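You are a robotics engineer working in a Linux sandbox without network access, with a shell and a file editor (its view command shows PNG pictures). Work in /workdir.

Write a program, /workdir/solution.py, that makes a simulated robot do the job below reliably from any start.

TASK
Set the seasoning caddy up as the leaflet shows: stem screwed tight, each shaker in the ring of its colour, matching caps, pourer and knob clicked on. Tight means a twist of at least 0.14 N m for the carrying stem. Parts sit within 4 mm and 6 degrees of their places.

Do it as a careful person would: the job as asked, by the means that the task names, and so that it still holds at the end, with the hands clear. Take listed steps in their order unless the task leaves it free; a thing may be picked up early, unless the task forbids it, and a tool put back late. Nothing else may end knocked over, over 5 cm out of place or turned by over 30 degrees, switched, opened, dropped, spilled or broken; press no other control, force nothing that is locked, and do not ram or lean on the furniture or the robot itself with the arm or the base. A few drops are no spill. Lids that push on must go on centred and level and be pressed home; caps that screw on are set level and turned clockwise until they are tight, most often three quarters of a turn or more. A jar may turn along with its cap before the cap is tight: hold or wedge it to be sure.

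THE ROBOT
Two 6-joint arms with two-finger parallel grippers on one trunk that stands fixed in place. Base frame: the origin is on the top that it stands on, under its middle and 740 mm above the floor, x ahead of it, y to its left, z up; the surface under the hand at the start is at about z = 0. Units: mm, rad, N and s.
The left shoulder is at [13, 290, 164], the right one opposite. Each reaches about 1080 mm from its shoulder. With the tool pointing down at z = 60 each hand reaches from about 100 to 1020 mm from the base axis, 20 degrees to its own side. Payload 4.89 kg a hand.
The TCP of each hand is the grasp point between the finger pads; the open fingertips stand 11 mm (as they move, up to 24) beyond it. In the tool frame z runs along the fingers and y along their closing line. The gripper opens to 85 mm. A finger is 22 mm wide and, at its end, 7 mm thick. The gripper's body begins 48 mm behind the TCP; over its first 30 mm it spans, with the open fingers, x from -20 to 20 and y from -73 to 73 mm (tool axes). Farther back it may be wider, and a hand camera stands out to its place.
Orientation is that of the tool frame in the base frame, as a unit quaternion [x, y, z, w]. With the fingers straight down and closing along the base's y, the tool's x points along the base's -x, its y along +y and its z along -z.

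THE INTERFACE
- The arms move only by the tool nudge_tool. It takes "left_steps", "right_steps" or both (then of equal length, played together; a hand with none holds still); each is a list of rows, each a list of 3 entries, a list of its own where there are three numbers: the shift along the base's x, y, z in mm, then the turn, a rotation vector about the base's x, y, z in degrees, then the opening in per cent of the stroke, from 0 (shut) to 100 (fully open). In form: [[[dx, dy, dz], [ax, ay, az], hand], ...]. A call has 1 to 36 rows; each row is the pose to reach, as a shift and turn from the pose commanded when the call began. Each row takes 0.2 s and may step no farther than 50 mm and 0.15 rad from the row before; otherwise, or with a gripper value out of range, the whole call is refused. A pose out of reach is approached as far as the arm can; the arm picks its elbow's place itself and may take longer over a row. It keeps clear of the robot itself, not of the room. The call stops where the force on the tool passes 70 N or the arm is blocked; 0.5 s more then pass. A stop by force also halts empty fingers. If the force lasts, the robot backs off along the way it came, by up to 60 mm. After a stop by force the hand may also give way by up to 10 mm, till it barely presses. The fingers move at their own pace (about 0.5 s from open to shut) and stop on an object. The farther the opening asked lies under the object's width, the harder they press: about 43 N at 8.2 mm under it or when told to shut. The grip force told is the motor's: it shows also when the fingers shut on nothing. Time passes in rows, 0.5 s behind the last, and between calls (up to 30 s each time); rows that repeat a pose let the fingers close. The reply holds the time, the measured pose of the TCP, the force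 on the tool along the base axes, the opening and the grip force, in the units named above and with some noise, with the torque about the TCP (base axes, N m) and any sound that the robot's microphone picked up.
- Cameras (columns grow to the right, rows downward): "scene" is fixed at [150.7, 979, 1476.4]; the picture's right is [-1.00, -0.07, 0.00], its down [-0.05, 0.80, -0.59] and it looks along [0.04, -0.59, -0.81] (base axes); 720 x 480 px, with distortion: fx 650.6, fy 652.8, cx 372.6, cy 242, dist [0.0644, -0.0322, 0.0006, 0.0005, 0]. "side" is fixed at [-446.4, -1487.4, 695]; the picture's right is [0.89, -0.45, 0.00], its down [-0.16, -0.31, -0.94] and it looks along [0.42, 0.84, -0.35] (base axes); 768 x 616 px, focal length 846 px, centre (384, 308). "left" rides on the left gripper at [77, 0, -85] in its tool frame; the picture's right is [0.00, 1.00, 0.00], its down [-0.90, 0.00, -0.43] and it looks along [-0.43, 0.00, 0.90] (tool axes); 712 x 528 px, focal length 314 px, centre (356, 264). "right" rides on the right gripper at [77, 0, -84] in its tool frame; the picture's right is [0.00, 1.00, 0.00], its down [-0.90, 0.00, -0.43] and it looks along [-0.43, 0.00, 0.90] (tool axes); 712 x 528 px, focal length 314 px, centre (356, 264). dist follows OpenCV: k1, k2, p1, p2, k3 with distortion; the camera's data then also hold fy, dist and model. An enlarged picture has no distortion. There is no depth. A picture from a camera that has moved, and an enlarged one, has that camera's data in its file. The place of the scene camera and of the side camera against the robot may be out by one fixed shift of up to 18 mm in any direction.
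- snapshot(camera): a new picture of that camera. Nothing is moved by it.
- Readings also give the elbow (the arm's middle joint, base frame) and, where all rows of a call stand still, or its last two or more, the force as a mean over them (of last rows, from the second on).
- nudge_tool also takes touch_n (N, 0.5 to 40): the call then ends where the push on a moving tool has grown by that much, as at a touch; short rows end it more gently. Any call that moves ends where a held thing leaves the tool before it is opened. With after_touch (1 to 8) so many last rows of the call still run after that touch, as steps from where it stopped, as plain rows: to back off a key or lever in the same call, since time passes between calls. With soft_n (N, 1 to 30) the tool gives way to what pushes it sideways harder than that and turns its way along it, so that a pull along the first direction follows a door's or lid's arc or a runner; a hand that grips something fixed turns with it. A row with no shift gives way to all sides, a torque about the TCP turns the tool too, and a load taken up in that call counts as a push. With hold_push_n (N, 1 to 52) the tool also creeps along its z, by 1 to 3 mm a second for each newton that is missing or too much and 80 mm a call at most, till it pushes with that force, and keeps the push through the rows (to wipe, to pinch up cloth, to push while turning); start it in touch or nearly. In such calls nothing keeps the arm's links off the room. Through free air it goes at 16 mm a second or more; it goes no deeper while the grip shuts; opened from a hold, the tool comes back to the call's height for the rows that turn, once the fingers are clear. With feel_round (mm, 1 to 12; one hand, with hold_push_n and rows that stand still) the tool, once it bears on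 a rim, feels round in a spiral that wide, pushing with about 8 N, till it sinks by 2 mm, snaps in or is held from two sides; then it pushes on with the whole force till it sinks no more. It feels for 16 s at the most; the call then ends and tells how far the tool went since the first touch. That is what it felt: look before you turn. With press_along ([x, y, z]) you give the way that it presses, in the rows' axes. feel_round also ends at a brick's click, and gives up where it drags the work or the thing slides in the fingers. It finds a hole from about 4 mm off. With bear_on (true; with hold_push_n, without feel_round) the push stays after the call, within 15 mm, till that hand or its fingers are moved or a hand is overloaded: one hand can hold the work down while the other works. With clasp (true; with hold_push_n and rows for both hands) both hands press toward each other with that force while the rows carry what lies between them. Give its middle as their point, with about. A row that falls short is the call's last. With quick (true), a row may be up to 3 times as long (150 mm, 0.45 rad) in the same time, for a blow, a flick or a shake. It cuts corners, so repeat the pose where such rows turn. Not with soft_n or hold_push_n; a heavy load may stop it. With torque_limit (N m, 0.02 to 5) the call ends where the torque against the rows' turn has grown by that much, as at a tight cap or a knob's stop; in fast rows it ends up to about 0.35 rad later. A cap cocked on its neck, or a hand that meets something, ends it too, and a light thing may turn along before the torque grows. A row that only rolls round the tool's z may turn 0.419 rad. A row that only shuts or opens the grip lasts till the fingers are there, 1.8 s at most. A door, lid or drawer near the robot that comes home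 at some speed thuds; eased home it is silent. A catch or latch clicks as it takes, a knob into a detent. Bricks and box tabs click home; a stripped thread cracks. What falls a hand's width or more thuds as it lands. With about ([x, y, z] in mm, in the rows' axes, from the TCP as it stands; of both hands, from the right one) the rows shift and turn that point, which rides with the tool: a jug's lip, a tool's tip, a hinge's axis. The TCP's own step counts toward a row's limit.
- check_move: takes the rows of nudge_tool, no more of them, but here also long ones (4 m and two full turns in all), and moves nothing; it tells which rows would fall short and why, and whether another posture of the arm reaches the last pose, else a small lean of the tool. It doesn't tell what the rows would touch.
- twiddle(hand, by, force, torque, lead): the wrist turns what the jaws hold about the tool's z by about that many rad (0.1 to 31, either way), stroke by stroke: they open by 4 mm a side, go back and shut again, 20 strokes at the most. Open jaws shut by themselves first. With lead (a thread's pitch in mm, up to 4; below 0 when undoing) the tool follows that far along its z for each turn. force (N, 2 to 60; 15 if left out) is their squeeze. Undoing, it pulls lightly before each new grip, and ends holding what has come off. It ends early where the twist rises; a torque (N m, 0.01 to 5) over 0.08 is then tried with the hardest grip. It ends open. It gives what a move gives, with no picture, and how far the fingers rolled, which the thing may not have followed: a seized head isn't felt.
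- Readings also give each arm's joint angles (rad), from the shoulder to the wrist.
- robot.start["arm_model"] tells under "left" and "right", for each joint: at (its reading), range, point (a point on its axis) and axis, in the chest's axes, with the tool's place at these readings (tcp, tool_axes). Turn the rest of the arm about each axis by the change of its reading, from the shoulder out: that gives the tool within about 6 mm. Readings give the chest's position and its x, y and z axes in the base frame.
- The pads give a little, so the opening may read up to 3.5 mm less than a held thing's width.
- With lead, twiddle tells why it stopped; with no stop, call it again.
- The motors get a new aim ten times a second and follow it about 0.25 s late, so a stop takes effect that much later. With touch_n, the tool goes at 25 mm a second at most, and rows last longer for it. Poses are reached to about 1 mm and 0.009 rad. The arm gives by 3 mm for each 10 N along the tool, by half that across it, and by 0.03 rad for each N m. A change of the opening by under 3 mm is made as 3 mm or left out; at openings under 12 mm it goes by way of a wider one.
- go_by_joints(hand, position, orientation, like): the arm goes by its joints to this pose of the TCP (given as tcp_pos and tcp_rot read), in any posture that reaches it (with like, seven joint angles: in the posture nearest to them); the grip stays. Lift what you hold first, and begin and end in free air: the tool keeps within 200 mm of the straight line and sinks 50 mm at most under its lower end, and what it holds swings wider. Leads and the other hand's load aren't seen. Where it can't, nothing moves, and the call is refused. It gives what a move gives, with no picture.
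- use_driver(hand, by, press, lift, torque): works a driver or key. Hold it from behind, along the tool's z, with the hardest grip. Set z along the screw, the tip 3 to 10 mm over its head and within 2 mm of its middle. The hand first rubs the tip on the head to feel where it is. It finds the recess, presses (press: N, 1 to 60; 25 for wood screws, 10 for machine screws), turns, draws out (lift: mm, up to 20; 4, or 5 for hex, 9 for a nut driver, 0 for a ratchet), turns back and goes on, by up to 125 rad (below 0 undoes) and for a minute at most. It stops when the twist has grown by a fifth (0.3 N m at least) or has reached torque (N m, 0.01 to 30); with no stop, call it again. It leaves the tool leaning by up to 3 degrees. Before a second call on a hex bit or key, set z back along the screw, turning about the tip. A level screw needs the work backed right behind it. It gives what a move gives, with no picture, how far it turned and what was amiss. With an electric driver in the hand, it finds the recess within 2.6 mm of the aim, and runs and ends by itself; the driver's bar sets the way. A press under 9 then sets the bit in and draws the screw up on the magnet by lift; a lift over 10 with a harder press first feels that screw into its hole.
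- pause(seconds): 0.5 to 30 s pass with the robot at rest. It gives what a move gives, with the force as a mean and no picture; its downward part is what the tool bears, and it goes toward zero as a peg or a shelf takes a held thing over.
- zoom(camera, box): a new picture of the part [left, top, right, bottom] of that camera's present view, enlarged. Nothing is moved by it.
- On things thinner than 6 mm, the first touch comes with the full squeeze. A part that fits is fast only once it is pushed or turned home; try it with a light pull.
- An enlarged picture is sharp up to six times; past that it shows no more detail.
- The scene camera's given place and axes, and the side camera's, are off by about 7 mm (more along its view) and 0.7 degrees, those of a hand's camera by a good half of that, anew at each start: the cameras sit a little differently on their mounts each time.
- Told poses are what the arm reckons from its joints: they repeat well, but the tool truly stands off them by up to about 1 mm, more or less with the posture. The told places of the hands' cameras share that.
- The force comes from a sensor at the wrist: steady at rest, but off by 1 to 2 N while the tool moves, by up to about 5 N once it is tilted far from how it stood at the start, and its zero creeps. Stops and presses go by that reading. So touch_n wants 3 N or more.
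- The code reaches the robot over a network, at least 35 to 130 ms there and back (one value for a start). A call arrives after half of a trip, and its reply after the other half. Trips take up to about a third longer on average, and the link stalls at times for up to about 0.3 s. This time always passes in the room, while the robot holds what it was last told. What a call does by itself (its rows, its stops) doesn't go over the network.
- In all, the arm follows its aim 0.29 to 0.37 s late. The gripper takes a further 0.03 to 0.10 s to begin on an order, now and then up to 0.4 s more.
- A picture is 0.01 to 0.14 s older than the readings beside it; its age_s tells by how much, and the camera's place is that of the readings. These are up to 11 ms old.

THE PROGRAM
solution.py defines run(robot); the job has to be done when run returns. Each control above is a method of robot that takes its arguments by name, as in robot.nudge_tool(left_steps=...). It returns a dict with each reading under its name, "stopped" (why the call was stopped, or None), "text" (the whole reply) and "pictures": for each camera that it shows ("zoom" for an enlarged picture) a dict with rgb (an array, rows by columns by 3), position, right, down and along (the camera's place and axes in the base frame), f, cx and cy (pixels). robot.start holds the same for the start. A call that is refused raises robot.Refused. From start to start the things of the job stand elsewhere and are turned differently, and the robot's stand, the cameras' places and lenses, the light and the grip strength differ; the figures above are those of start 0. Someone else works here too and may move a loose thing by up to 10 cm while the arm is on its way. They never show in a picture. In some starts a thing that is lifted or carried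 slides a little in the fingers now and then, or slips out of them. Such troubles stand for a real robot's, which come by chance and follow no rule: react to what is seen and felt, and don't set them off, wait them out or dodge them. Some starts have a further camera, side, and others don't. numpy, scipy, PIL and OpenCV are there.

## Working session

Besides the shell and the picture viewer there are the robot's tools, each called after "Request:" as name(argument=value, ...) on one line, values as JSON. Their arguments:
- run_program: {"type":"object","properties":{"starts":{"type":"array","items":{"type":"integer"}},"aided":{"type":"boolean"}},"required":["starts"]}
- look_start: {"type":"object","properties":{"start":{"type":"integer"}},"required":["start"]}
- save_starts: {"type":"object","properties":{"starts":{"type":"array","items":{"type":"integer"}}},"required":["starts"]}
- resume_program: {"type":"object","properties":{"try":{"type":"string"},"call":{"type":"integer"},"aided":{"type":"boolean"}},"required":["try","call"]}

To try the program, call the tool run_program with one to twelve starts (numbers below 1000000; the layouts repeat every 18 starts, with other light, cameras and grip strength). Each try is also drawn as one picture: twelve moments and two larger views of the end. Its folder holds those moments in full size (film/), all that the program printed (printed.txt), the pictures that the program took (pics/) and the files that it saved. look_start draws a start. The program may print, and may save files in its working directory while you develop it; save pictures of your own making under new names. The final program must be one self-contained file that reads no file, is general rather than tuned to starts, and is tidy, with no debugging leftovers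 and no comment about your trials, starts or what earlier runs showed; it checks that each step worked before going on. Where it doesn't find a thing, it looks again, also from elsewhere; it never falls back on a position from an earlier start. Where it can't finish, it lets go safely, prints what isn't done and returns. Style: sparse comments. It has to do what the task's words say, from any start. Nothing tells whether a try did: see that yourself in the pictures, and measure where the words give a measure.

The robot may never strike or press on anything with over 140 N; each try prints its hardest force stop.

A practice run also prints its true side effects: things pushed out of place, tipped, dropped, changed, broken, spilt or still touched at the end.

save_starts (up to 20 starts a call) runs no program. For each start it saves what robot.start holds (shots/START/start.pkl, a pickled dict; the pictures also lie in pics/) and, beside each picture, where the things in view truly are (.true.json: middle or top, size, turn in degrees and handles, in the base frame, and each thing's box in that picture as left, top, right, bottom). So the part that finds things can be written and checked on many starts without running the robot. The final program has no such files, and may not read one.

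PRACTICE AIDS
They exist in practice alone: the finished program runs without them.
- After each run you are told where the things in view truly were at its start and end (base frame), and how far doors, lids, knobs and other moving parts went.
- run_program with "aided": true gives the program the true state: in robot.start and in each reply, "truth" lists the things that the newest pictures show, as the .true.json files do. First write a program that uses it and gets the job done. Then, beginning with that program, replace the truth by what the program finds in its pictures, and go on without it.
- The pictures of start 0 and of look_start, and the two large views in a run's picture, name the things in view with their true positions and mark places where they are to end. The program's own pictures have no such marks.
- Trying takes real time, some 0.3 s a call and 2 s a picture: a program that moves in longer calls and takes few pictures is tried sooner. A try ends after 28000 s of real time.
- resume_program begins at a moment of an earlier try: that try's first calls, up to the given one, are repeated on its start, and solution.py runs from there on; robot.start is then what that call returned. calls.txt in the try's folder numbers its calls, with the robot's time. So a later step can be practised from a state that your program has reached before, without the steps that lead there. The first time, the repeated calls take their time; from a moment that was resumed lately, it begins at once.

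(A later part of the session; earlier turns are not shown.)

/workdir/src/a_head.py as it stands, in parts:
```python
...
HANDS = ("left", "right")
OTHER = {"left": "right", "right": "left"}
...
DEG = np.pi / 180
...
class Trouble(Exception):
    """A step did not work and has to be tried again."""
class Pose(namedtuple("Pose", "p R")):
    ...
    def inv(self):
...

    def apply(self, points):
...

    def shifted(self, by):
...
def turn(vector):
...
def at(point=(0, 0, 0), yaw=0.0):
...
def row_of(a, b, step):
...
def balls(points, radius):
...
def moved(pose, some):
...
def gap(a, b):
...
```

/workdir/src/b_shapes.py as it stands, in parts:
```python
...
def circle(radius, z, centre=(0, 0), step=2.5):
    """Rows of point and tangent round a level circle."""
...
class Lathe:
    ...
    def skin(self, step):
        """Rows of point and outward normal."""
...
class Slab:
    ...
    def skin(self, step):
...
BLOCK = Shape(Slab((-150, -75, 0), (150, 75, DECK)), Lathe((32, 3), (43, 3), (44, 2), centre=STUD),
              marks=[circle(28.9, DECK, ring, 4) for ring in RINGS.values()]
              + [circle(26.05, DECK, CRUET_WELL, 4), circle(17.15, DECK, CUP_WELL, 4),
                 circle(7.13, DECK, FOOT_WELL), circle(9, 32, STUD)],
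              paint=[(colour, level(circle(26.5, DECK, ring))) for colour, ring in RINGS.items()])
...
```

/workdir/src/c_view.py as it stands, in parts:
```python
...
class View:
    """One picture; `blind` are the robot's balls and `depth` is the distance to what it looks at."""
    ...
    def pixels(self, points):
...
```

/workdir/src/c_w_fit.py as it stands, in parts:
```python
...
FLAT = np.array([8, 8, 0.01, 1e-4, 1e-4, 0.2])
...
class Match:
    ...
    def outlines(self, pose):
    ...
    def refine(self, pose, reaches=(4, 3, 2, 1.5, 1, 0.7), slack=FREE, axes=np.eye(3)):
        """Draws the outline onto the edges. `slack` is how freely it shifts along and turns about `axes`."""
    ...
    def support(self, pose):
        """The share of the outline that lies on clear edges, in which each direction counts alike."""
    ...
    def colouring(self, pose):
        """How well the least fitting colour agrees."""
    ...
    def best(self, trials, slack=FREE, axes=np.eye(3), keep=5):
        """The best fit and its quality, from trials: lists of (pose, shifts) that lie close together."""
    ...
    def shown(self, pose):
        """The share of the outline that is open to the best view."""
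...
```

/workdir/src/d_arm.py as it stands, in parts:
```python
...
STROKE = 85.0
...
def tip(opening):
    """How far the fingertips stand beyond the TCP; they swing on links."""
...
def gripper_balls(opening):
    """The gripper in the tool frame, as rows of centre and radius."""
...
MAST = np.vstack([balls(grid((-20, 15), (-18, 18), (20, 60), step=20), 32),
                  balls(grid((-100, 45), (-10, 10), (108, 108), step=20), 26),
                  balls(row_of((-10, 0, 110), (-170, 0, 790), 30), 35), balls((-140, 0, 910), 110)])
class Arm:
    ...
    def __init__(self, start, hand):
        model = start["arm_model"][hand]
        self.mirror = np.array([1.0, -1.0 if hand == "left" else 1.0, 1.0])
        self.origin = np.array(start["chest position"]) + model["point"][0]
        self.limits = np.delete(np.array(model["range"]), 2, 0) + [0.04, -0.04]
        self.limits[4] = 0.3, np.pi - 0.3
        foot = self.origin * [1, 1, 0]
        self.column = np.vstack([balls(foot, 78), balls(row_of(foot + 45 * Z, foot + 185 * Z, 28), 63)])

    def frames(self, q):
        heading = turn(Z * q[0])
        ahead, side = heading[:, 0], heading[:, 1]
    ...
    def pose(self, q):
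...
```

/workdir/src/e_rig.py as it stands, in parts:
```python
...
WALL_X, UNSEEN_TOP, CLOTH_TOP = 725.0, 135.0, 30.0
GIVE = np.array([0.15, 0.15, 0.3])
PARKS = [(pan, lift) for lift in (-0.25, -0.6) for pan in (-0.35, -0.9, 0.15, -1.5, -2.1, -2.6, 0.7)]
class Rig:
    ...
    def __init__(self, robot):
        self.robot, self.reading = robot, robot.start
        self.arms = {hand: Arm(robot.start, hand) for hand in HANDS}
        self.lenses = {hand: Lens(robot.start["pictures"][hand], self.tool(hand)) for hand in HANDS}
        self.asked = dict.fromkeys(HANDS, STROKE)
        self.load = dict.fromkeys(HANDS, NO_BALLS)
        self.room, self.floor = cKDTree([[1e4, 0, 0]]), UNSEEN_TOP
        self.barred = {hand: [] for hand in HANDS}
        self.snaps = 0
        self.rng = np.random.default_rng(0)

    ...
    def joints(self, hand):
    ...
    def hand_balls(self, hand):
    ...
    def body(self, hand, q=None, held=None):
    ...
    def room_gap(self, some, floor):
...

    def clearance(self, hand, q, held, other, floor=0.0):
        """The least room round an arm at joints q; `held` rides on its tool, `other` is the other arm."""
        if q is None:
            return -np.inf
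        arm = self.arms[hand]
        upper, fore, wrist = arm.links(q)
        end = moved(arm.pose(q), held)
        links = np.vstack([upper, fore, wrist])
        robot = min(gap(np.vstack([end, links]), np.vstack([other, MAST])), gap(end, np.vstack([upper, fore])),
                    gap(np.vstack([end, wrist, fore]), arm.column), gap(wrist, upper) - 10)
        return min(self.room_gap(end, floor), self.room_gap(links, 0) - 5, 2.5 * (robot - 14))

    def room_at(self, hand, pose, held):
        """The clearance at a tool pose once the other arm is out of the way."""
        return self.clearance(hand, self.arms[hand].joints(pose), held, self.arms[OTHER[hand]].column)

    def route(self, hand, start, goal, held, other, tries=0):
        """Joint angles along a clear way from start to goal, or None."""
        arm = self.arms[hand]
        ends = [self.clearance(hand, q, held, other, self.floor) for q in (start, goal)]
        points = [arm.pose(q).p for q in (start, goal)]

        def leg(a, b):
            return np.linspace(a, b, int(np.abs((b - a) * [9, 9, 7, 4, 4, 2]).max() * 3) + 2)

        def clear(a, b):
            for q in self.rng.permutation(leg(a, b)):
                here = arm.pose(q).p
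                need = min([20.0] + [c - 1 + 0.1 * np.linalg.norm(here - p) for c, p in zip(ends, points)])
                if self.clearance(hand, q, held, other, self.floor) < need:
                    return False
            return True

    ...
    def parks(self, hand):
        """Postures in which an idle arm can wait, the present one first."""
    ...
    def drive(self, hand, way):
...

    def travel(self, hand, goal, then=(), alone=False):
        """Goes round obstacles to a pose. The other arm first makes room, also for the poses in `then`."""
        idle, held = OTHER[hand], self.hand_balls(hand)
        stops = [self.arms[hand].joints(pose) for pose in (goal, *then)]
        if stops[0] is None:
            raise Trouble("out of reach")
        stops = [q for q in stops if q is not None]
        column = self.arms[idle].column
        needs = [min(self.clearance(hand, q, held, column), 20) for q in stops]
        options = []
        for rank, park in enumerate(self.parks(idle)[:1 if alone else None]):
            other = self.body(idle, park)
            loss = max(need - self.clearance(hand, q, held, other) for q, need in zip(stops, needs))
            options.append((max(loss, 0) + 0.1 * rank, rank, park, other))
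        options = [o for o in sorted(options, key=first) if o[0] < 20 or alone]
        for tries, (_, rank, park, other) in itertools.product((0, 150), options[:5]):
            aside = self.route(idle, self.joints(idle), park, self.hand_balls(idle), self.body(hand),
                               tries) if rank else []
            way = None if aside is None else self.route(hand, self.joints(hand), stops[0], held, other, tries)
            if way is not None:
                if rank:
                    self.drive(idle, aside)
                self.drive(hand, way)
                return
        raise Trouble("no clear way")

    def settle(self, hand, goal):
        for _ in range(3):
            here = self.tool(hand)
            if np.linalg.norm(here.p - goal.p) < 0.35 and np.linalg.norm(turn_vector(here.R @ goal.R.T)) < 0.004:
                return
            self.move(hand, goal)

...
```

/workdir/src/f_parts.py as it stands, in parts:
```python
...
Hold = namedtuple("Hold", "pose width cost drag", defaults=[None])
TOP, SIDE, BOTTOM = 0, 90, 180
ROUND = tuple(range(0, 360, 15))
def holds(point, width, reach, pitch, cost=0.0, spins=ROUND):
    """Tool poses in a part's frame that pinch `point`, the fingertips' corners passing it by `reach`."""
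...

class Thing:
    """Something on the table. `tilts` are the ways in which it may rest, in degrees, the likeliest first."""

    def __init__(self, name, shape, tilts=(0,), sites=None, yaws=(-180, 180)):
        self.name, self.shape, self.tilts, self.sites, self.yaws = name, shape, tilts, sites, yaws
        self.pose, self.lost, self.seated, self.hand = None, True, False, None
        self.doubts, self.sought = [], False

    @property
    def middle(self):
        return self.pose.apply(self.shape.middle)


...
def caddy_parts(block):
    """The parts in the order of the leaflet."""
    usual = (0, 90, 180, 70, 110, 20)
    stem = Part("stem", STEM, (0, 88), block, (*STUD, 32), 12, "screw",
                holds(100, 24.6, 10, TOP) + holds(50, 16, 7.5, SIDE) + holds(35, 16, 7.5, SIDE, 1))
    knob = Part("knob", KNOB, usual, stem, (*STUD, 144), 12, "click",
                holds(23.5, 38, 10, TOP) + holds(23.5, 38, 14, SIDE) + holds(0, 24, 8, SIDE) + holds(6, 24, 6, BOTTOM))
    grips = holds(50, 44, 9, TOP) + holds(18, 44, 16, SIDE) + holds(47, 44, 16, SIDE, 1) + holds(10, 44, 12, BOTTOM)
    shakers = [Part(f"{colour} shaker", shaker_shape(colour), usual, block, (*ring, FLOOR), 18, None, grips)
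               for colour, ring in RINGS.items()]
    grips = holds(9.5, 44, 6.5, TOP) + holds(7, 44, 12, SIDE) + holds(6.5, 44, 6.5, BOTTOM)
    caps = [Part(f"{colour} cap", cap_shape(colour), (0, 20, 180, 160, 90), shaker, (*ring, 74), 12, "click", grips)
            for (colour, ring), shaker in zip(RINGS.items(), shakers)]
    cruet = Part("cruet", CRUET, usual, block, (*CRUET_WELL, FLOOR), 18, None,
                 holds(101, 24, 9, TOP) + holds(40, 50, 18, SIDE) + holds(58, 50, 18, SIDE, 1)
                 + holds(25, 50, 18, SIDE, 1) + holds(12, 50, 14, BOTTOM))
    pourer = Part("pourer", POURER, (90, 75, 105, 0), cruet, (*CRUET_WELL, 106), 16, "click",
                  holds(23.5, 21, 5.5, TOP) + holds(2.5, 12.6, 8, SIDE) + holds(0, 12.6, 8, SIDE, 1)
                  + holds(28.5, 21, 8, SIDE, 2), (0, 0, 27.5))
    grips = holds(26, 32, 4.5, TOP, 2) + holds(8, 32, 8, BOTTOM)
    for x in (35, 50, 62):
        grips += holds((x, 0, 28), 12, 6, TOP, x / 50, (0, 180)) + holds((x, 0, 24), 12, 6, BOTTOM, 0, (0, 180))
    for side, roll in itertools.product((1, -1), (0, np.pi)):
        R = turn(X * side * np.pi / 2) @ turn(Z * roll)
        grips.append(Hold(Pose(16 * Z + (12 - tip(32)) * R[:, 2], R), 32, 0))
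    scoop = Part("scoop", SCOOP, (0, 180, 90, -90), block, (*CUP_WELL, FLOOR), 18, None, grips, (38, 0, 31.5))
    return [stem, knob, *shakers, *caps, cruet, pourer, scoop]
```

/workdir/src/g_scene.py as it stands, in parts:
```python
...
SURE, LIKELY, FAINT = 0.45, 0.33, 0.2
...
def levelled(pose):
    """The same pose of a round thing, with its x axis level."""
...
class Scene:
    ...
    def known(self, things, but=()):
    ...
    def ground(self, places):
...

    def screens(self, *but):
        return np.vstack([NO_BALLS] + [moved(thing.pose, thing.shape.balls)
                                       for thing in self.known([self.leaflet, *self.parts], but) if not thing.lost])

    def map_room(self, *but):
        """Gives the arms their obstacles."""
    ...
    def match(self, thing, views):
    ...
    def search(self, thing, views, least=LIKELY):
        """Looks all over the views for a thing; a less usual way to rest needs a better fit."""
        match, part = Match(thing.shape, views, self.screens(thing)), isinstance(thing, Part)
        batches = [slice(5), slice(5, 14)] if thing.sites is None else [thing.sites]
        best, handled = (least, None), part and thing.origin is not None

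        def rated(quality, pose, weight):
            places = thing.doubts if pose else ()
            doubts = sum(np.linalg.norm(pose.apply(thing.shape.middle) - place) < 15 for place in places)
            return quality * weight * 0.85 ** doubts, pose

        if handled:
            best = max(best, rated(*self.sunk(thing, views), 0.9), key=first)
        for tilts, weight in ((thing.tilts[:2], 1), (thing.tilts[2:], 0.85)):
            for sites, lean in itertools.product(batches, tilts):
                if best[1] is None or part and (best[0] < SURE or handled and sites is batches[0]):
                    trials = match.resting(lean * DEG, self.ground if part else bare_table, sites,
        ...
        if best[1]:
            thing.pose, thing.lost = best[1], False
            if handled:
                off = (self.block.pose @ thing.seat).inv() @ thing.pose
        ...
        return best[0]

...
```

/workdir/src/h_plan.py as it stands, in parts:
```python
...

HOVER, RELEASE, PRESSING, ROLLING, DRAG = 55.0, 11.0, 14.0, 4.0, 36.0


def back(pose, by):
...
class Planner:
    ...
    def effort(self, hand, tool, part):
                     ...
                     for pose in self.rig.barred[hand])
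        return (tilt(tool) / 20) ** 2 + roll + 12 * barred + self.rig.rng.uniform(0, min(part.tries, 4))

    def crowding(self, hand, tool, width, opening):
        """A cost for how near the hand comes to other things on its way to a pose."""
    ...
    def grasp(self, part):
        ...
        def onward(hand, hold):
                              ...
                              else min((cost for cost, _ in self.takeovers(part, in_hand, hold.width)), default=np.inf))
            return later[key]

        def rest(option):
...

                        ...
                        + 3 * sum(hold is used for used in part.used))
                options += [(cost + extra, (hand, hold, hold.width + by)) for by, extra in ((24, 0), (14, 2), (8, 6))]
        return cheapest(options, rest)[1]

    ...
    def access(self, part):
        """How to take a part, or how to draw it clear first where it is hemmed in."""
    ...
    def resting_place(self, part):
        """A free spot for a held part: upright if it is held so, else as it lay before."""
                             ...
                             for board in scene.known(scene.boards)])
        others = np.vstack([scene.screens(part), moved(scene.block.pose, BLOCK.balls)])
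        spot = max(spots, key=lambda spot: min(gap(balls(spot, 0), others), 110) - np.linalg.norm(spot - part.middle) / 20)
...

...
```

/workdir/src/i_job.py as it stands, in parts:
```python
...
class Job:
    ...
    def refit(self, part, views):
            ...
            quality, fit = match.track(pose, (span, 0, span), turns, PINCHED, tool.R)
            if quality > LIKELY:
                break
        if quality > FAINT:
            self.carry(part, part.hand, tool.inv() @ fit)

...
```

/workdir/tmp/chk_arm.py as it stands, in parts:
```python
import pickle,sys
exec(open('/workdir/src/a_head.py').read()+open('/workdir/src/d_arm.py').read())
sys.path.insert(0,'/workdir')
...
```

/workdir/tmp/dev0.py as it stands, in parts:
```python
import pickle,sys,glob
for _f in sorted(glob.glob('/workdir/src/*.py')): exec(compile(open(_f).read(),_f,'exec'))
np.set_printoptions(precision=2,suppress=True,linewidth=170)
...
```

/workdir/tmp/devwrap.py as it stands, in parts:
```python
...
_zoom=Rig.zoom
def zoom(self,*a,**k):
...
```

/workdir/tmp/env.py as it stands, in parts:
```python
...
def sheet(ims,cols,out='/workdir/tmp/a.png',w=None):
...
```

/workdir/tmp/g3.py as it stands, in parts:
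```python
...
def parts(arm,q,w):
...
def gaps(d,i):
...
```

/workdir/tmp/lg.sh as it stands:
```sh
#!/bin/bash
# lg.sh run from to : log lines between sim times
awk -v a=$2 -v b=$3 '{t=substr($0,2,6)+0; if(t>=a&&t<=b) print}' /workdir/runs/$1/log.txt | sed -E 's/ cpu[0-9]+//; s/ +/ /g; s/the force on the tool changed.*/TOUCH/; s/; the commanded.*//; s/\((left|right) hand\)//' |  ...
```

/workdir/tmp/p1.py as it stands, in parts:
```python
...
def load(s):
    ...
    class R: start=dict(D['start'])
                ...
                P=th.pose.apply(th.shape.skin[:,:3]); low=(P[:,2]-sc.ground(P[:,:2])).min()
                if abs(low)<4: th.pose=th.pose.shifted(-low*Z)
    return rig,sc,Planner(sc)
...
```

```bash
cd /workdir; cp -r src bak/src013; python3 - <<'E'
import re
def sub(f,a,b):
    s=open(f).read(); assert s.count(a)==1,(f,a,s.count(a)); open(f,'w').write(s.replace(a,b))
sub('src/d_arm.py','''        self.column = np.vstack([balls(foot, 78), balls(row_of(foot + 45 * Z, foot + 185 * Z, 28), 63)])
''','''        self.column = np.vstack([balls(foot, 78), balls(row_of(foot + 45 * Z, foot + 185 * Z, 28), 63)])
        self.collar = balls(circle(54, 78, foot[:2], 20)[:, :3], 24)
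        self.collar = np.vstack([self.collar - [0, 0, drop, 0] for drop in (0, 25, 50)])
''')
s=open('src/e_rig.py').read()
a=s.index('    def clearance('); b=s.index('    def room_at(')
s=s[:a]+'''    def gaps(self, hand, q, held, other, floor=0.0):
        """The room round an arm at joints q: to the things about it, and to where the robot would stop itself.
        `held` rides on its tool, `other` is the other arm."""
        arm = self.arms[hand]
        upper, fore, wrist = arm.links(q)
        end = moved(arm.pose(q), held)
        links = np.vstack([upper, fore, wrist])
        robot = min(gap(np.vstack([end, wrist]), np.vstack([upper, other, arm.column, self.collars])) - 24,
                    gap(np.vstack([upper, fore]), other) - 14, gap(np.vstack([end, links]), MAST) - 14,
                    gap(fore, np.vstack([end, arm.column])) - 14)
        return np.array([min(self.room_gap(end, floor), self.room_gap(links, 0) - 5), 2.5 * robot])

    def clearance(self, hand, q, held, other):
        return -np.inf if q is None else self.gaps(hand, q, held, other).min()

'''+s[b:]
s=s.replace('''        self.asked = dict.fromkeys(HANDS, STROKE)
''','''        self.collars = np.vstack([arm.collar for arm in self.arms.values()])
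        self.asked = dict.fromkeys(HANDS, STROKE)
''')
s=s.replace('''        ends = [self.clearance(hand, q, held, other, self.floor) for q in (start, goal)]
        points = [arm.pose(q).p for q in (start, goal)]
''','''        ends = np.array([self.gaps(hand, q, held, other, self.floor) for q in (start, goal)])
        points = np.array([arm.pose(q).p for q in (start, goal)])
''')
s=s.replace('''                here = arm.pose(q).p
                need = min([20.0] + [c - 1 + 0.1 * np.linalg.norm(here - p) for c, p in zip(ends, points)])
                if self.clearance(hand, q, held, other, self.floor) < need:
''','''                eased = ends - 1 + np.outer(np.linalg.norm(points - arm.pose(q).p, axis=1), [0.1, 0.2])
                if np.any(self.gaps(hand, q, held, other, self.floor) < np.minimum(eased.min(0), [20, 10])):
''')
a=s.index('    def travel('); b=s.index('    def settle(')
s=s[:a]+'''    def way_to(self, hand, park, tries):
        """The way to a waiting posture, or None."""
        held, other = self.hand_balls(hand), self.body(OTHER[hand])
        if self.clearance(hand, park, held, other) < 10:
            return None
        return self.route(hand, self.joints(hand), park, held, other, tries)

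    def go(self, hand, stops, alone):
        """Drives to the first of some postures once the other arm has made room for all. Tells whether it could."""
        idle, held = OTHER[hand], self.hand_balls(hand)
        needs = [min(self.gaps(hand, q, held, self.arms[idle].column)[1], 20) for q in stops]
        options = []
        for rank, park in enumerate(self.parks(idle)[:1 if alone else None]):
            other = self.body(idle, park)
            rooms = [self.gaps(hand, q, held, other)[1] for q in stops]
            if alone or all(room >= min(need, 0) for room, need in zip(rooms, needs)):
                options.append((max(np.subtract(needs, rooms).max(), 0) + 0.1 * rank, rank, park, other))
        for tries, (_, rank, park, other) in itertools.product((0, 150), sorted(options, key=first)[:5]):
            aside = self.way_to(idle, park, tries) if rank else []
            way = None if aside is None else self.route(hand, self.joints(hand), stops[0], held, other, tries)
            if way is not None:
                if rank:
                    self.drive(idle, aside)
                self.drive(hand, way)
                return True
        return False

    def withdraw(self, hand):
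        for park in self.parks(hand)[1:]:
            if (way := self.way_to(hand, park, 40)) is not None:
                return self.drive(hand, way)

    def travel(self, hand, goal, then=(), alone=False):
        """Goes round obstacles to a pose. The other arm first makes room, also for the poses in `then`."""
        stops = [self.arms[hand].joints(pose) for pose in (goal, *then)]
        if stops[0] is None:
            raise Trouble("out of reach")
        stops = [q for q in stops if q is not None]
        if not self.go(hand, stops, alone):
            self.withdraw(hand)
            if not self.go(hand, stops, alone):
                raise Trouble("no clear way")

'''+s[b:]
s=s.replace("GIVE = np.array([0.15, 0.15, 0.3])","GIVE = np.array([0.15, 0.15, 0.35])")
open('src/e_rig.py','w').write(s)
sub('src/h_plan.py','12 * barred','40 * barred')
sub('src/f_parts.py','''holds(23.5, 21, 5.5, TOP) + holds(2.5, 12.6, 8, SIDE) + holds(0, 12.6, 8, SIDE, 1)
                  + holds(28.5, 21, 8, SIDE, 2), (0, 0, 27.5))''','''holds(23.5, 21, 5.5, TOP) + holds(2.5, 12.6, 7, SIDE) + holds(0, 12.6, 7, SIDE, 1)
                  + holds(2.5, 12.6, 4.5, SIDE, 3) + holds(28.5, 21, 7, SIDE, 2), (0, 0, 27.5))''')
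E
(python3 tmp/p1.py 18 19 20 21 22 23 24 25 26 > tmp/p1a.txt 2>&1 &) ; python3 tmp/p1.py 27 28 29 30 31 32 33 34 35 > tmp/p1b.txt 2>&1; sleep 20; cat tmp/p1a.txt tmp/p1b.txt
```

```text
18(0): [red cap r tilt15 op+24 c0.0 pc0.6 0s] [black cap r tilt16 op+24 c0.0 pc0.1 0s] [yellow cap l tilt15 op+24 c0.0 pc0.6 0s] [pourer r tilt13 op+24 c0.0 HO z178 t32/44 lean0 A12.6 pc0.0 1s]  6s
19(1): [blue shaker l tilt1 op+24 c0.0 HO z173 t39/54 lean0 A44 pc1.3 1s] [red cap r tilt14 op+24 c0.0 pc0.6 0s] [pourer r tilt16 op+24 c0.0 HO z173 t46/60 lean0 A12.6 pc0.0 1s] [scoop l tilt10 op+24 c0.0 pc1.5 0s]  5s
20(2): [red cap r tilt22 op+24 c0.1 pc0.6 0s] [cruet l tilt1 op+24 c0.0 HO z171 t50/41 lean0 A50 pc0.0 1s] [pourer r tilt17 op+24 c0.0 HO z171 t31/44 lean0 A12.6 pc0.0 1s] [scoop l tilt15 op+24 c0.0 pc0.8 1s]  6s
21(3): [blue shaker l tilt34 op+24 c0.0 HO z171 t56/64 lean0 A44 pc1.4 1s] [pourer r tilt1 op+24 c0.0 HO z175 t40/50 lean0 A12.6 pc0.0 1s]  4s
22(4): [black shaker l tilt33 op+24 c0.0 HO z171 t24/36 lean0 A44 pc0.4 1s] [red cap l tilt15 op+24 c0.0 pc0.0 0s] [black cap r tilt16 op+24 c0.0 pc0.6 0s] [pourer r tilt2 op+24 c0.0 HO z175 t40/50 lean0 A12.6 pc0.0 1s] [scoop l tilt15 op+24 c0.0 pc1.4 1s]  5s
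23(5): !!black shaker NONE [ 84. 305.  22.] [black cap r tilt15 op+24 c0.0 pc0.6 0s] [yellow cap r tilt16 op+24 c0.0 pc0.6 0s] [pourer r tilt2 op+24 c0.0 HO z181 t43/47 lean0 A12.6 pc0.0 1s]  7s
24(6): [knob r tilt14 op+24 c0.0 pc0.6 0s] [black cap r tilt16 op+24 c0.0 pc0.7 0s] [yellow cap r tilt13 op+24 c0.0 pc0.6 1s] [pourer r tilt4 op+24 c0.0 HO z171 t53/37 lean0 A12.6 pc0.0 1s] [scoop l tilt14 op+24 c0.0 pc1.7 0s]  6s
25(7): [black shaker l tilt2 op+24 c0.0 HO z171 t50/41 lean0 A44 pc0.4 1s] [black cap r tilt15 op+24 c0.0 pc0.6 0s] [blue cap r tilt15 op+24 c0.0 pc0.6 1s] [pourer r tilt2 op+24 c0.1 HO z171 t38/52 lean0 A12.6 pc0.0 1s] [scoop l tilt15 op+24 c0.0 pc0.9 0s]  4s
26(8): [blue shaker r tilt1 op+24 c0.0 HO z171 t53/37 lean0 A44 pc1.3 1s] [yellow cap r tilt13 op+24 c0.0 pc0.6 0s] [pourer r tilt2 op+14 c1.4 HO z173 t38/52 lean0 A12.6 pc0.0 2s] [scoop r tilt8 op+24 c5.3 pc2.2 1s]  6s
27(9): [knob r tilt15 op+24 c0.0 pc0.6 0s] [red cap r tilt16 op+24 c0.0 pc0.6 0s] [black cap r tilt11 op+24 c0.0 pc0.1 0s] [pourer r tilt1 op+24 c0.0 HO z171 t53/37 lean0 A12.6 pc0.0 1s]  5s
28(10): [black shaker r tilt16 op+24 c0.0 HO z171 t61/44 lean0 A44 pc0.4 2s] [red cap r tilt15 op+24 c0.0 pc0.6 0s] [black cap r tilt16 op+24 c0.0 pc0.6 0s] [pourer r tilt0 op+24 c0.0 HO z172 t54/37 lean0 A12.6 pc0.0 1s] [scoop l tilt15 op+24 c0.0 pc0.6 1s]  6s
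29(11): [knob r tilt15 op+24 c0.0 pc0.6 0s] [black shaker l tilt15 op+24 c0.0 pc0.8 1s] [blue shaker r tilt1 op+24 c0.0 HO z171 t53/37 lean0 A44 pc1.4 1s] [red cap l tilt16 op+24 c0.0 pc0.6 1s] [blue cap r tilt14 op+24 c0.0 pc0.6 1s] [pourer r tilt3 op+24 c0.1 HO z175 t40/50 lean0 A12.6 pc0.0 1s]  6s
30(12): [knob r tilt15 op+24 c0.0 pc0.6 0s] [blue shaker l tilt0 op+24 c0.0 HO z175 t44/49 lean0 A44 pc1.4 1s] [yellow cap r tilt17 op+24 c0.0 pc0.6 0s] [cruet l tilt20 op+24 c0.0 HO z175 t57/49 lean0 A50 pc0.0 1s] [pourer r tilt1 op+24 c0.0 HO z179 t37/53 lean0 A12.6 pc0.0 1s] [scoop l tilt16 op+24 c0.0 pc1.5 0s]  5s
31(13): [red cap r tilt16 op+24 c0.0 pc0.6 0s] [yellow cap r tilt14 op+24 c0.0 pc0.0 0s] [pourer r tilt2 op+24 c0.0 HO z186 t45/45 lean0 A12.6 pc0.0 1s] [scoop l tilt13 op+24 c0.0 pc0.8 1s]  5s
32(14): [blue shaker l tilt10 op+24 c0.0 pc1.4 1s] <ROLL cruet left [-36.  -0.   0.] tilt0> [cruet l tilt15 op+14 c1.4 HO z172 t45/60 lean0 A50 pc0.0 7s] [pourer r tilt16 op+24 c0.0 HO z170 t49/56 lean0 A12.6 pc0.0 1s]  12s
33(15): [red cap r tilt15 op+24 c0.0 pc0.6 0s] [cruet l tilt7 op+24 c0.0 HO z171 t42/34 lean0 A50 pc0.0 1s] [pourer r tilt1 op+24 c0.0 HO z172 t46/44 lean0 A12.6 pc0.0 1s] [scoop l tilt11 op+24 c0.0 pc0.8 1s]  5s
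34(16): [red cap r tilt30 op+24 c0.0 pc2.3 0s] [black cap r tilt16 op+24 c0.0 pc0.6 0s] [pourer r tilt30 op+24 c0.0 HO z178 t59/62 lean0 A12.6 pc0.0 1s] [scoop l tilt15 op+24 c0.0 pc0.9 1s]  5s
35(17): [red cap r tilt14 op+24 c0.0 pc0.6 0s] [black cap r tilt15 op+24 c0.0 pc0.6 1s] [yellow cap r tilt17 op+24 c0.0 pc0.0 0s] [pourer r tilt14 op+24 c0.0 HO z178 t32/44 lean0 A12.6 pc0.0 1s] [scoop r tilt15 op+24 c0.0 pc1.6 1s]  6s
```

```bash
cd /workdir; cat > tmp/l5.py <<'E'
exec(open('/workdir/tmp/p1.py').read().split("if __name__")[0])
rig,sc,pl=load(23); p=sc.parts[3]; print(p.name,p.pose.p,p.pose.axis,p.middle)
for t in [sc.block,*sc.boards,*sc.parts]:
    if t.pose is not None and np.linalg.norm(t.middle-p.middle)<300: print(t.name,t.middle.round(),t.pose.R[:,0],t.pose.axis)
print(rig.arms['left'].origin)
E
python3 tmp/l5.py; ls runs/013_start41/ runs/013_start41/pics | head -20; tmp/lg.sh 013_start41 285 330
```

```text
black shaker [120.74 305.93  21.86] [-1.   -0.03  0.01] [ 83.76 304.69  22.25]
board [265. 282.   4.] [ 0.06 -1.   -0.  ] [-0. -0.  1.]
red shaker [ 46. 187.  37.] [-1.   -0.   -0.01] [-0.01  0.    1.  ]
black shaker [ 84. 305.  22.] [ 0.03 -1.   -0.  ] [-1.   -0.03  0.01]
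yellow shaker [260. 283.  45.] [-1.   -0.    0.01] [ 0.01 -0.01  1.  ]
blue shaker [190. 203.  45.] [-1.   -0.    0.01] [ 0.01 -0.01  1.  ]
scoop [371. 357.  24.] [-0.01  1.   -0.02] [0.01 0.02 1.  ]
[ 60.  420.  164.1]
runs/013_start41/:
calls.txt
film
film.png
fits
log.txt
pics
printed.txt
solution.py

runs/013_start41/pics:
000_left.json
000_left.png
000_right.json
000_right.png
000_scene.json
000_scene.png
000_side.json
000_side.png
004_zoom.json
[ 288.5 #95] ~ knob q0.62 d[ 0.5 -0.2 0.7] 0.2deg
[ 288.5 #95] sighting knob q0.62 True views1
[ 288.5 #95] press knob
[ 297.6 #101] . r {'touch_n': 4} pos[285.7, -34.6, 203.6] F[0.3, 0.6, 1.3] w13.5 row 14 : TOUCH
[ 298.9 #102] lean right [ -0. -0. -12.] -> z203.4 F[-0.8 -0.5 9.6]
[ 300.1 #103] lean right [ -0. -0. -12.] -> z203.2 F[-2.4 -1.7 17.3]
[ 301.4 #104] . r {} pos[285.3, -34.0, 202.4] F[-4.1, -2.4, 24.5] w14.0 snap
[ 301.4 #104] lean right [ -0. -0. -12.] -> z202.4 F[-4.1 -2.4 24.5]
[ 302.7 #105] lean right [-4.4 -3. 23.2] -> z202.6 F[0.1 0.6 7.8]
[ 304.7 #107] ~ knob q0.63 d[ 0.3 -0.1 -0.5] 0.2deg
[ 304.7 #107] sighting knob q0.63 True views1
[ 304.7 #107] pick red shaker
[ 304.7 #107] access red shaker left w44 op68 tilt0 lean0
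[ 308.1 #110] ~ red shaker q0.54 d[-0.3 0.7 -0.1] 0.5deg
[ 310.2 #112] ~ red shaker q0.64 d[ 0.1 -0.1 0.3] 0.7deg
[ 310.2 #112] ~ red shaker q0.62 d[-0. 0. -0.] 0.2deg
[ 316.5 #116] . l {'touch_n': 6} pos[46.3, 187.7, 63.2] F[0.0, -0.5, 0.4] w68.4 
[ 320.3 #118] place red shaker
[ 323.5 #120] ~ red shaker q0.33 d[ 0.8 0.6 -0.7] 0.5deg
[ 323.5 #120] ~ red shaker q0.33 d[-0. 0. -0.] 0.0deg
[ 323.5 #120] aim red shaker goal [303.9 91.7 75.6] seat [-0.1 -0. -0.1] in_hand [ 0.7 -0.1 63.8] ax[ 1 0 -100]
[ 325.9 #122] ~ red shaker q0.50 d[-0. -0.1 0.2] 0.1deg
[ 325.9 #122] aim red shaker goal [304.2 92. 75.5] seat [0.2 0. 0. ] in_hand [ 0.6 0. 63.5] ax[ 1 0 -100]
```

View /workdir/runs/013_start41/pics/000_scene.png

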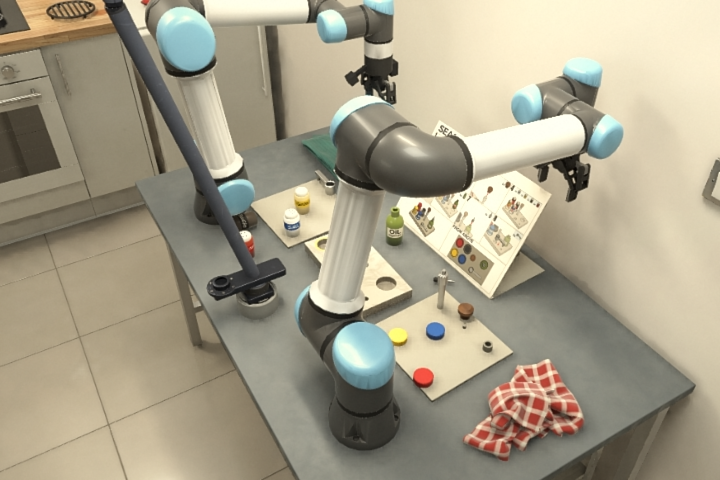

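```bash
cd /workdir; tmp/lg.sh 013_start41 335 365; ls runs/013_start41/fits | grep black_sh | head
```

```text
[ 336.2 #129] ~ red shaker q0.58 d[1.3 0.7 0.1] 0.4deg
[ 336.2 #129] sighting red shaker q0.58 True views1
[ 336.2 #129] pick black shaker
[ 336.2 #129] access black shaker right w4.0 op4.0 tilt30 lean90
[ 348.8 #133] ~ black shaker q0.36 d[-0.6 0.2 -0.1] 0.5deg
[ 350.7 #135] ~ black shaker q0.44 d[ 0. -0.2 -0. ] 0.2deg
[ 350.7 #135] ~ black shaker q0.43 d[-0. 0.1 0. ] 0.1deg
[ 354.3 #138] draw_clear black shaker right
[ 357.6 #139] . r {'touch_n': 4} pos[92.0, 304.5, 78.8] F[-2.6, 2.0, -3.4] w3.6 
[ 360.1 #140] pick black shaker
[ 360.1 #140] access black shaker right w4.0 op4.0 tilt30 lean89
[ 363.5 #142] ~ black shaker q0.36 d[-0. 0.1 -0.1] 0.1deg
0133_026_black_shaker.jpg
0135_027_black_shaker.jpg
0135_028_black_shaker.jpg
0142_029_black_shaker.jpg
0144_030_black_shaker.jpg
0144_031_black_shaker.jpg
0151_032_black_shaker.jpg
0153_033_black_shaker.jpg
0153_034_black_shaker.jpg
0160_035_black_shaker.jpg
```

```bash
cd /workdir; cat > tmp/ed.py <<'E'
def sub(f,a,b):
    f='/workdir/src/'+f+'.py'; s=open(f).read(); assert s.count(a)==1,(f,a,s.count(a)); open(f,'w').write(s.replace(a,b))
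def cut(f,a,b,new):
    f='/workdir/src/'+f+'.py'; s=open(f).read(); i=s.index(a); j=s.index(b,i) if b else len(s); open(f,'w').write(s[:i]+new+s[j:])
E
python3 - <<'E'
exec(open('/workdir/tmp/ed.py').read())
sub('f_parts','''class Thing:''','''def end_holds(length):
    """Holds that pinch a lying part end to end."""
    return [Hold(at(length / 2 * Z, spin * DEG) @ Pose(0 * Z, turn(X * side * np.pi / 2))
                 @ at((off, 0, 8 - tip(length))), length, abs(off) / 3)
            for spin, side, off in itertools.product(ROUND, (1, -1), (0, 6, -6))]


class Thing:''')
sub('f_parts','''    grips = holds(50, 44, 9, TOP) + holds(18, 44, 16, SIDE) + holds(47, 44, 16, SIDE, 1) + holds(10, 44, 12, BOTTOM)
''','''    grips = (holds(50, 44, 9, TOP) + holds(18, 44, 16, SIDE) + holds(47, 44, 16, SIDE, 1) + holds(10, 44, 12, BOTTOM)
             + end_holds(74))
''')
sub('h_plan','''            return later[key]
''','''            return min(later[key], DETOUR)
''')
sub('h_plan','''ROLLING, DRAG = 55.0, 11.0, 14.0, 4.0, 36.0
''','''ROLLING, DRAG = 55.0, 11.0, 14.0, 4.0, 36.0
DETOUR = 30.0
''')
sub('h_plan','''                options += [(cost + extra, (hand, hold, hold.width + by)) for by, extra in ((24, 0), (14, 2), (8, 6))]''',
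'''                options += [(cost + extra, (hand, hold, min(hold.width + by, STROKE)))
                            for by, extra in ((24, 0), (14, 2), (8, 6))]''')
sub('h_plan','''moved(scene.block.pose, BLOCK.balls)])''','''moved(scene.block.pose, BLOCK.balls), self.rig.collars])''')
sub('g_scene','''    def screens(self''','''    def lay(self, thing, pose):
        """Takes a fit as a thing's pose; a loose part cannot lie in the ground."""
        depth = self.ground(pose.apply(thing.shape.middle)[None, :2])[0] - pose.apply(thing.shape.skin[:, :3])[:, 2].min()
        thing.pose = pose.shifted(depth * Z) if isinstance(thing, Part) and 0 < depth < 3 else pose

    def screens(self''')
sub('g_scene','''        if quality > LIKELY:
            thing.pose = pose
''','''        if quality > LIKELY:
            self.lay(thing, pose)
''')
sub('g_scene','''            thing.pose, thing.lost = best[1], False
''','''            thing.lost = False
            self.lay(thing, best[1])
''')
E
sed -i 's/if abs(low)<4: th.pose/if abs(low)<4: th.pose/' tmp/p1.py; python3 tmp/p1.py 23 32 26; cat > tmp/l5.py <<'E'
exec(open('/workdir/tmp/p1.py').read().split("if __name__")[0])
rig,sc,pl=load(23); p=sc.parts[3]; 
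for q in sc.parts[:3]: q.seated=True
p.pose=levelled(p.pose); sc.map_room(p)
h,hold,op=pl.access(p); T=p.pose@hold.pose; print(h,hold.width,op,T.p,T.axis,pl.crowding(h,T,hold.width,op))
print(rig.gaps(h,rig.arms[h].joints(T),gripper_balls(op),rig.arms[OTHER[h]].column))
p.origin=p.pose; p.hand=h; p.in_hand=hold.pose.inv(); R=pl.resting_place(p); print(R.apply(p.shape.middle),R.axis)
E
python3 tmp/l5.py
```

```text
23(5): [black shaker l tilt45 op+11 c0.0 HO z172 t46/45 lean0 A74 pc0.4 1s] [black cap r tilt15 op+24 c0.0 pc0.6 0s] [yellow cap r tilt16 op+24 c0.0 pc0.6 1s] [pourer r tilt2 op+24 c0.0 HO z171 t38/52 lean0 A12.6 pc0.0 1s]  6s
32(14): [blue shaker l tilt10 op+24 c0.0 pc1.4 1s] <ROLL cruet left [-36.  -0.   0.] tilt0> [cruet l tilt15 op+14 c1.4 HO z172 t45/60 lean0 A50 pc0.0 7s] [pourer r tilt16 op+24 c0.0 HO z170 t49/56 lean0 A12.6 pc0.0 1s]  12s
26(8): [blue shaker l tilt15 op+11 c0.0 HO z172 t46/45 lean0 A74 pc1.3 1s] [yellow cap r tilt13 op+24 c0.0 pc0.6 0s] [pourer r tilt2 op+14 c1.4 HO z171 t38/52 lean0 A12.6 pc0.0 3s] [scoop r tilt8 op+24 c5.3 pc2.2 1s]  6s
left 74 85.0 [ 83.98 299.84  27.11] [-0.03  0.71 -0.71] 0.0
[12.58 24.49]
[328.79 226.14  30.25] [-1.   -0.03  0.01]
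```

```bash
cd /workdir; python3 - <<'E'
exec(open('/workdir/tmp/ed.py').read())
sub('f_parts','length, abs(off) / 3)','length, 6 + abs(off) / 3)')
E
cat tmp/g2.py | head -20; ls runs/013_start41/pics | sed -n '9,14p'; ls runs/013_start41/fits | grep -v jpg | head -5; cat runs/013_start41/pics/004_zoom.json | head -c 600; ls runs/013_start41/pics/*.png | wc -l;  ls runs/013_start41/fits/0*.pkl | wc -l; grep -h "block q0.[0-3]" runs/013_*/log.txt | wc -l;  grep "block q0.[0-2]" runs/013_*/log.txt | cut -c1-120
```

```text
exec(open('/workdir/tmp/env.py').read())
def rigat(run,n):
    class R: start=pickle.load(open(f'/workdir/runs/{run}/fits/start.pkl','rb'))
    rig=Rig(R); S=pickle.load(open(f'/workdir/runs/{run}/fits/state_{n}.pkl','rb')); rig.reading=S['reading']; return rig,S
def parts(rig,h,q=None,w=None):
    arm=rig.arms[h]; q=rig.joints(h) if q is None else q
    up,fo,wr=arm.links(q); return dict(col=arm.column,up=up,fore=fo,wr=wr,end=moved(arm.pose(q),gripper_balls(rig.width(h) if w is None else w)))
def gaps(rig,h,q=None,w=None,n=4):
    A=parts(rig,h,q,w); B={'o'+k:v for k,v in parts(rig,OTHER[h]).items()}; B['mast']=MAST
    G={f'{a}-{b}':gap(A[a],B[b]) for a in ('up','fore','wr','end') for b in B}
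    for a,b in (('end','col'),('end','up'),('end','fore'),('wr','col'),('wr','up'),('fore','col')): G[f'{a}-{b}']=gap(A[a],A[b])
    return ' '.join(f'{k}:{v:.0f}' for k,v in sorted(G.items(),key=lambda x:x[1])[:n])
if __name__=='__main__':
  import re
  for run in sorted(glob.glob('/workdir/runs/013_start*')):
    L=open(run+'/log.txt').read().split('\n'); run=os.path.basename(run)
    states=sorted(int(re.findall(r'state_(\d+)',f)[0]) for f in glob.glob(f'/workdir/runs/{run}/fits/state_*'))
    for i,l in enumerate(L):
        m=re.search(r"#(\d+) .*\. ([lr]) \{'touch_n': [46]\} pos(\[.*?\]).* w([\d.]+) *$",l)
        if m and ('met something' in L[i+1] or 'draw_clear' in L[i-1]):
004_zoom.json
004_zoom.png
005_zoom.json
005_zoom.png
008_zoom.json
008_zoom.png
0004.pkl
0005.pkl
0007.pkl
0008.pkl
0010.pkl
{"position": [303.5, 260.4, 484.0], "right": [0.0007, 1.0, -0.0005], "down": [0.9028, -0.0004, 0.4301], "along": [0.4301, -0.0008, -0.9028], "f": 628.9, "cx": 712.0, "cy": 468.0, "age_s": 0.031}56
52
25
runs/013_start36/log.txt:[  39.3 #28 cpu7]  search block q0.10 [341.8 -88.7  22. ] ax[  0   0 100]
runs/013_start36/log.txt:[ 527.8 #240 cpu58]    ~ block q0.23 d[-0.1 -0.2 -0. ] 0.0deg
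runs/013_start37/log.txt:[  40.8 #28 cpu7]  search block q0.21 [281.9 -88.7  22. ] ax[  0   0 100]
runs/013_start38/log.txt:[  39.5 #28 cpu10]  search block q0.15 [281.1   6.8  22. ] ax[  0   0 100]
runs/013_start38/log.txt:[ 355.0 #118 cpu89]    ~ block q0.18 d[-0.3 -0.6  0. ] 0.0deg
runs/013_start39/log.txt:[  39.0 #28 cpu8]  search block q0.23 [323.2  72.8  22. ] ax[  0   0 100]
runs/013_start40/log.txt:[  41.0 #28 cpu7]  search block q0.13 [263.2   9.9  22. ] ax[  0   0 100]
runs/013_start41/log.txt:[  38.8 #28 cpu7]  search block q0.28 [265.2 -24.4  22. ] ax[  0   0 100]
runs/013_start43/log.txt:[  38.8 #28 cpu10]  search block q0.20 [245.7 -49.3  22. ] ax[  0   0 100]
runs/013_start43/log.txt:[ 688.5 #346 cpu66]    ~ block q0.29 d[-0.3  0.1  0. ] 0.0deg
runs/013_start46/log.txt:[  39.4 #28 cpu7]  search block q0.10 [280.8 -75.2  22. ] ax[  0   0 100]
runs/013_start46/log.txt:[ 128.1 #58 cpu51]    ~ block q0.26 d[ 0.8 -1.   0. ] 0.0deg
runs/013_start46/log.txt:[ 143.8 #67 cpu54]    ~ block q0.19 d[-0.3 -0.3  0. ] 0.0deg
runs/013_start46/log.txt:[ 168.3 #81 cpu61]    ~ block q0.25 d[-0.2  0.1  0. ] 0.0deg
runs/013_start47/log.txt:[  40.8 #28 cpu7]  search block q0.26 [240.7 -24.   22. ] ax[  0   0 100]
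runs/013_start48/log.txt:[  43.3 #28 cpu7]  search block q0.28 [295.  -95.5  22. ] ax[  0   0 100]
runs/013_start50/log.txt:[ 435.8 #176 cpu50]    ~ block q0.19 d[-0.4  0.  -0. ] 0.0deg
runs/013_start51/log.txt:[  41.1 #28 cpu8]  search block q0.10 [272.7 -84.5  22. ] ax[  0   0 100]
```

```bash
cd /workdir; cat > tmp/ld.py <<'E'
exec(open('/workdir/tmp/env.py').read())
import re,functools
def posed(v): return Pose(*v[1:]) if isinstance(v,tuple) and v and isinstance(v[0],str) else v
class Dummy: Refused=Exception
@functools.lru_cache(3)
def jobof(run):
    R=Dummy(); R.start=pickle.load(open(f'/workdir/runs/{run}/fits/start.pkl','rb')); return Job(R)
def things(job): sc=job.scene; return [sc.leaflet,sc.block,*sc.boards,*sc.parts]
def restore(job,S):
    r=job.rig
    for t,d in zip(things(job),S['things']):
        for k,v in d.items(): setattr(t,k,posed(v))
    r.asked,r.load,r.floor,r.reading=S['asked'],S['load'],S['floor'],S['reading']
    for h,(e,g) in S['lenses'].items(): r.lenses[h].error=Pose(*e); r.lenses[h].gain=g
    job.scene.known([])
def zooms(run): return sorted(int(os.path.basename(f)[:4]) for f in glob.glob(f'/workdir/runs/{run}/fits/0*.pkl')+glob.glob(f'/workdir/runs/{run}/fits/1*.pkl'))
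def picfile(run,n):
    D=pickle.load(open(f'/workdir/runs/{run}/fits/{n:04d}.pkl','rb'))
    f=f'/workdir/runs/{run}/pics/{n:03d}_zoom.png'
    return D,f
def viewat(run,n):
    job=jobof(run); D,f=picfile(run,n); restore(job,D['state']); T=Pose(*D['told'])
    pic=dict(rgb=np.array(Image.open(f).convert('RGB')),position=T.p,right=T.R[:,0],down=T.R[:,1],along=T.R[:,2],f=D['f'],cx=D['centre'][0]+.5,cy=D['centre'][1]+.5)
    return job,View(pic,job.rig.lenses[D['hand']],D['blind'].astype(float),D['depth'])
def part(job,name): return [p for p in job.scene.parts if p.name==name][0]
E
python3 - <<'E'
exec(open('/workdir/tmp/ld.py').read())
print(zooms('013_start41')); print(sorted(int(os.path.basename(f)[:3]) for f in glob.glob('/workdir/runs/013_start41/pics/*zoom.png')))
print(len(zooms('013_start46')),len(glob.glob('/workdir/runs/013_start46/pics/*zoom.png')))
E
```

```text
[4, 5, 7, 8, 10, 11, 14, 15, 17, 18, 20, 21, 23, 24, 27, 28, 30, 33, 35, 38, 41, 43, 46, 48, 57, 59, 69, 72, 74, 82, 84, 95, 107, 110, 112, 120, 122, 129, 133, 135, 142, 144, 151, 153, 160, 162, 169, 171, 178, 180, 186, 188]
[4, 5, 8, 9, 12, 13, 17, 18, 21, 22, 24, 25, 28, 29, 33, 34, 37, 41, 43, 47, 51, 53, 57, 59, 71, 73, 87, 90, 92, 101, 103, 115, 128, 131, 133, 142, 144, 152, 156, 159, 166, 168, 176, 178, 186, 188, 195, 197, 205, 207, 213, 215]
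152 152
```

```bash
cd /workdir; python3 - <<'E'
s=open('/workdir/tmp/ld.py').read()
s=s.replace("""    f=f'/workdir/runs/{run}/pics/{n:03d}_zoom.png'
""","""    f=sorted(glob.glob(f'/workdir/runs/{run}/pics/*zoom.png'),key=lambda f:int(os.path.basename(f).split('_')[0]))[zooms(run).index(n)]
""")
open('/workdir/tmp/ld.py','w').write(s)
E
cat > tmp/v1.py <<'E'
exec(open('/workdir/tmp/ld.py').read())
ims=[]
for run,n in [('013_start36',240),('013_start38',118),('013_start43',346),('013_start46',58),('013_start46',67),('013_start50',176)]:
    job,v=viewat(run,n); sc=job.scene; m=sc.match(sc.block,[v]); P=m.refine(sc.block.pose,slack=FLAT)
    print(run,n,'sup %.2f col %.2f shown %.2f'%(m.support(P),m.colouring(P),m.shown(P)))
    im=v.image.copy()
    for _,Q,_ in m.outlines(P):
        for u in v.pixels(Q): cv2.circle(im,(int(u[0]),int(u[1])),2,(255,0,255),-1)
    ims.append(im)
sheet(ims,3,w=1500)
E
python3 tmp/v1.py
```

```text
013_start36 240 sup 0.69 col 0.10 shown 0.42
013_start38 118 sup 0.87 col 0.05 shown 0.75
013_start43 346 sup 0.70 col 0.17 shown 0.38
013_start46 58 sup 0.80 col 0.11 shown 0.61
013_start46 67 sup 0.83 col 0.06 shown 0.87
013_start50 176 sup 0.55 col 0.11 shown 0.45
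```

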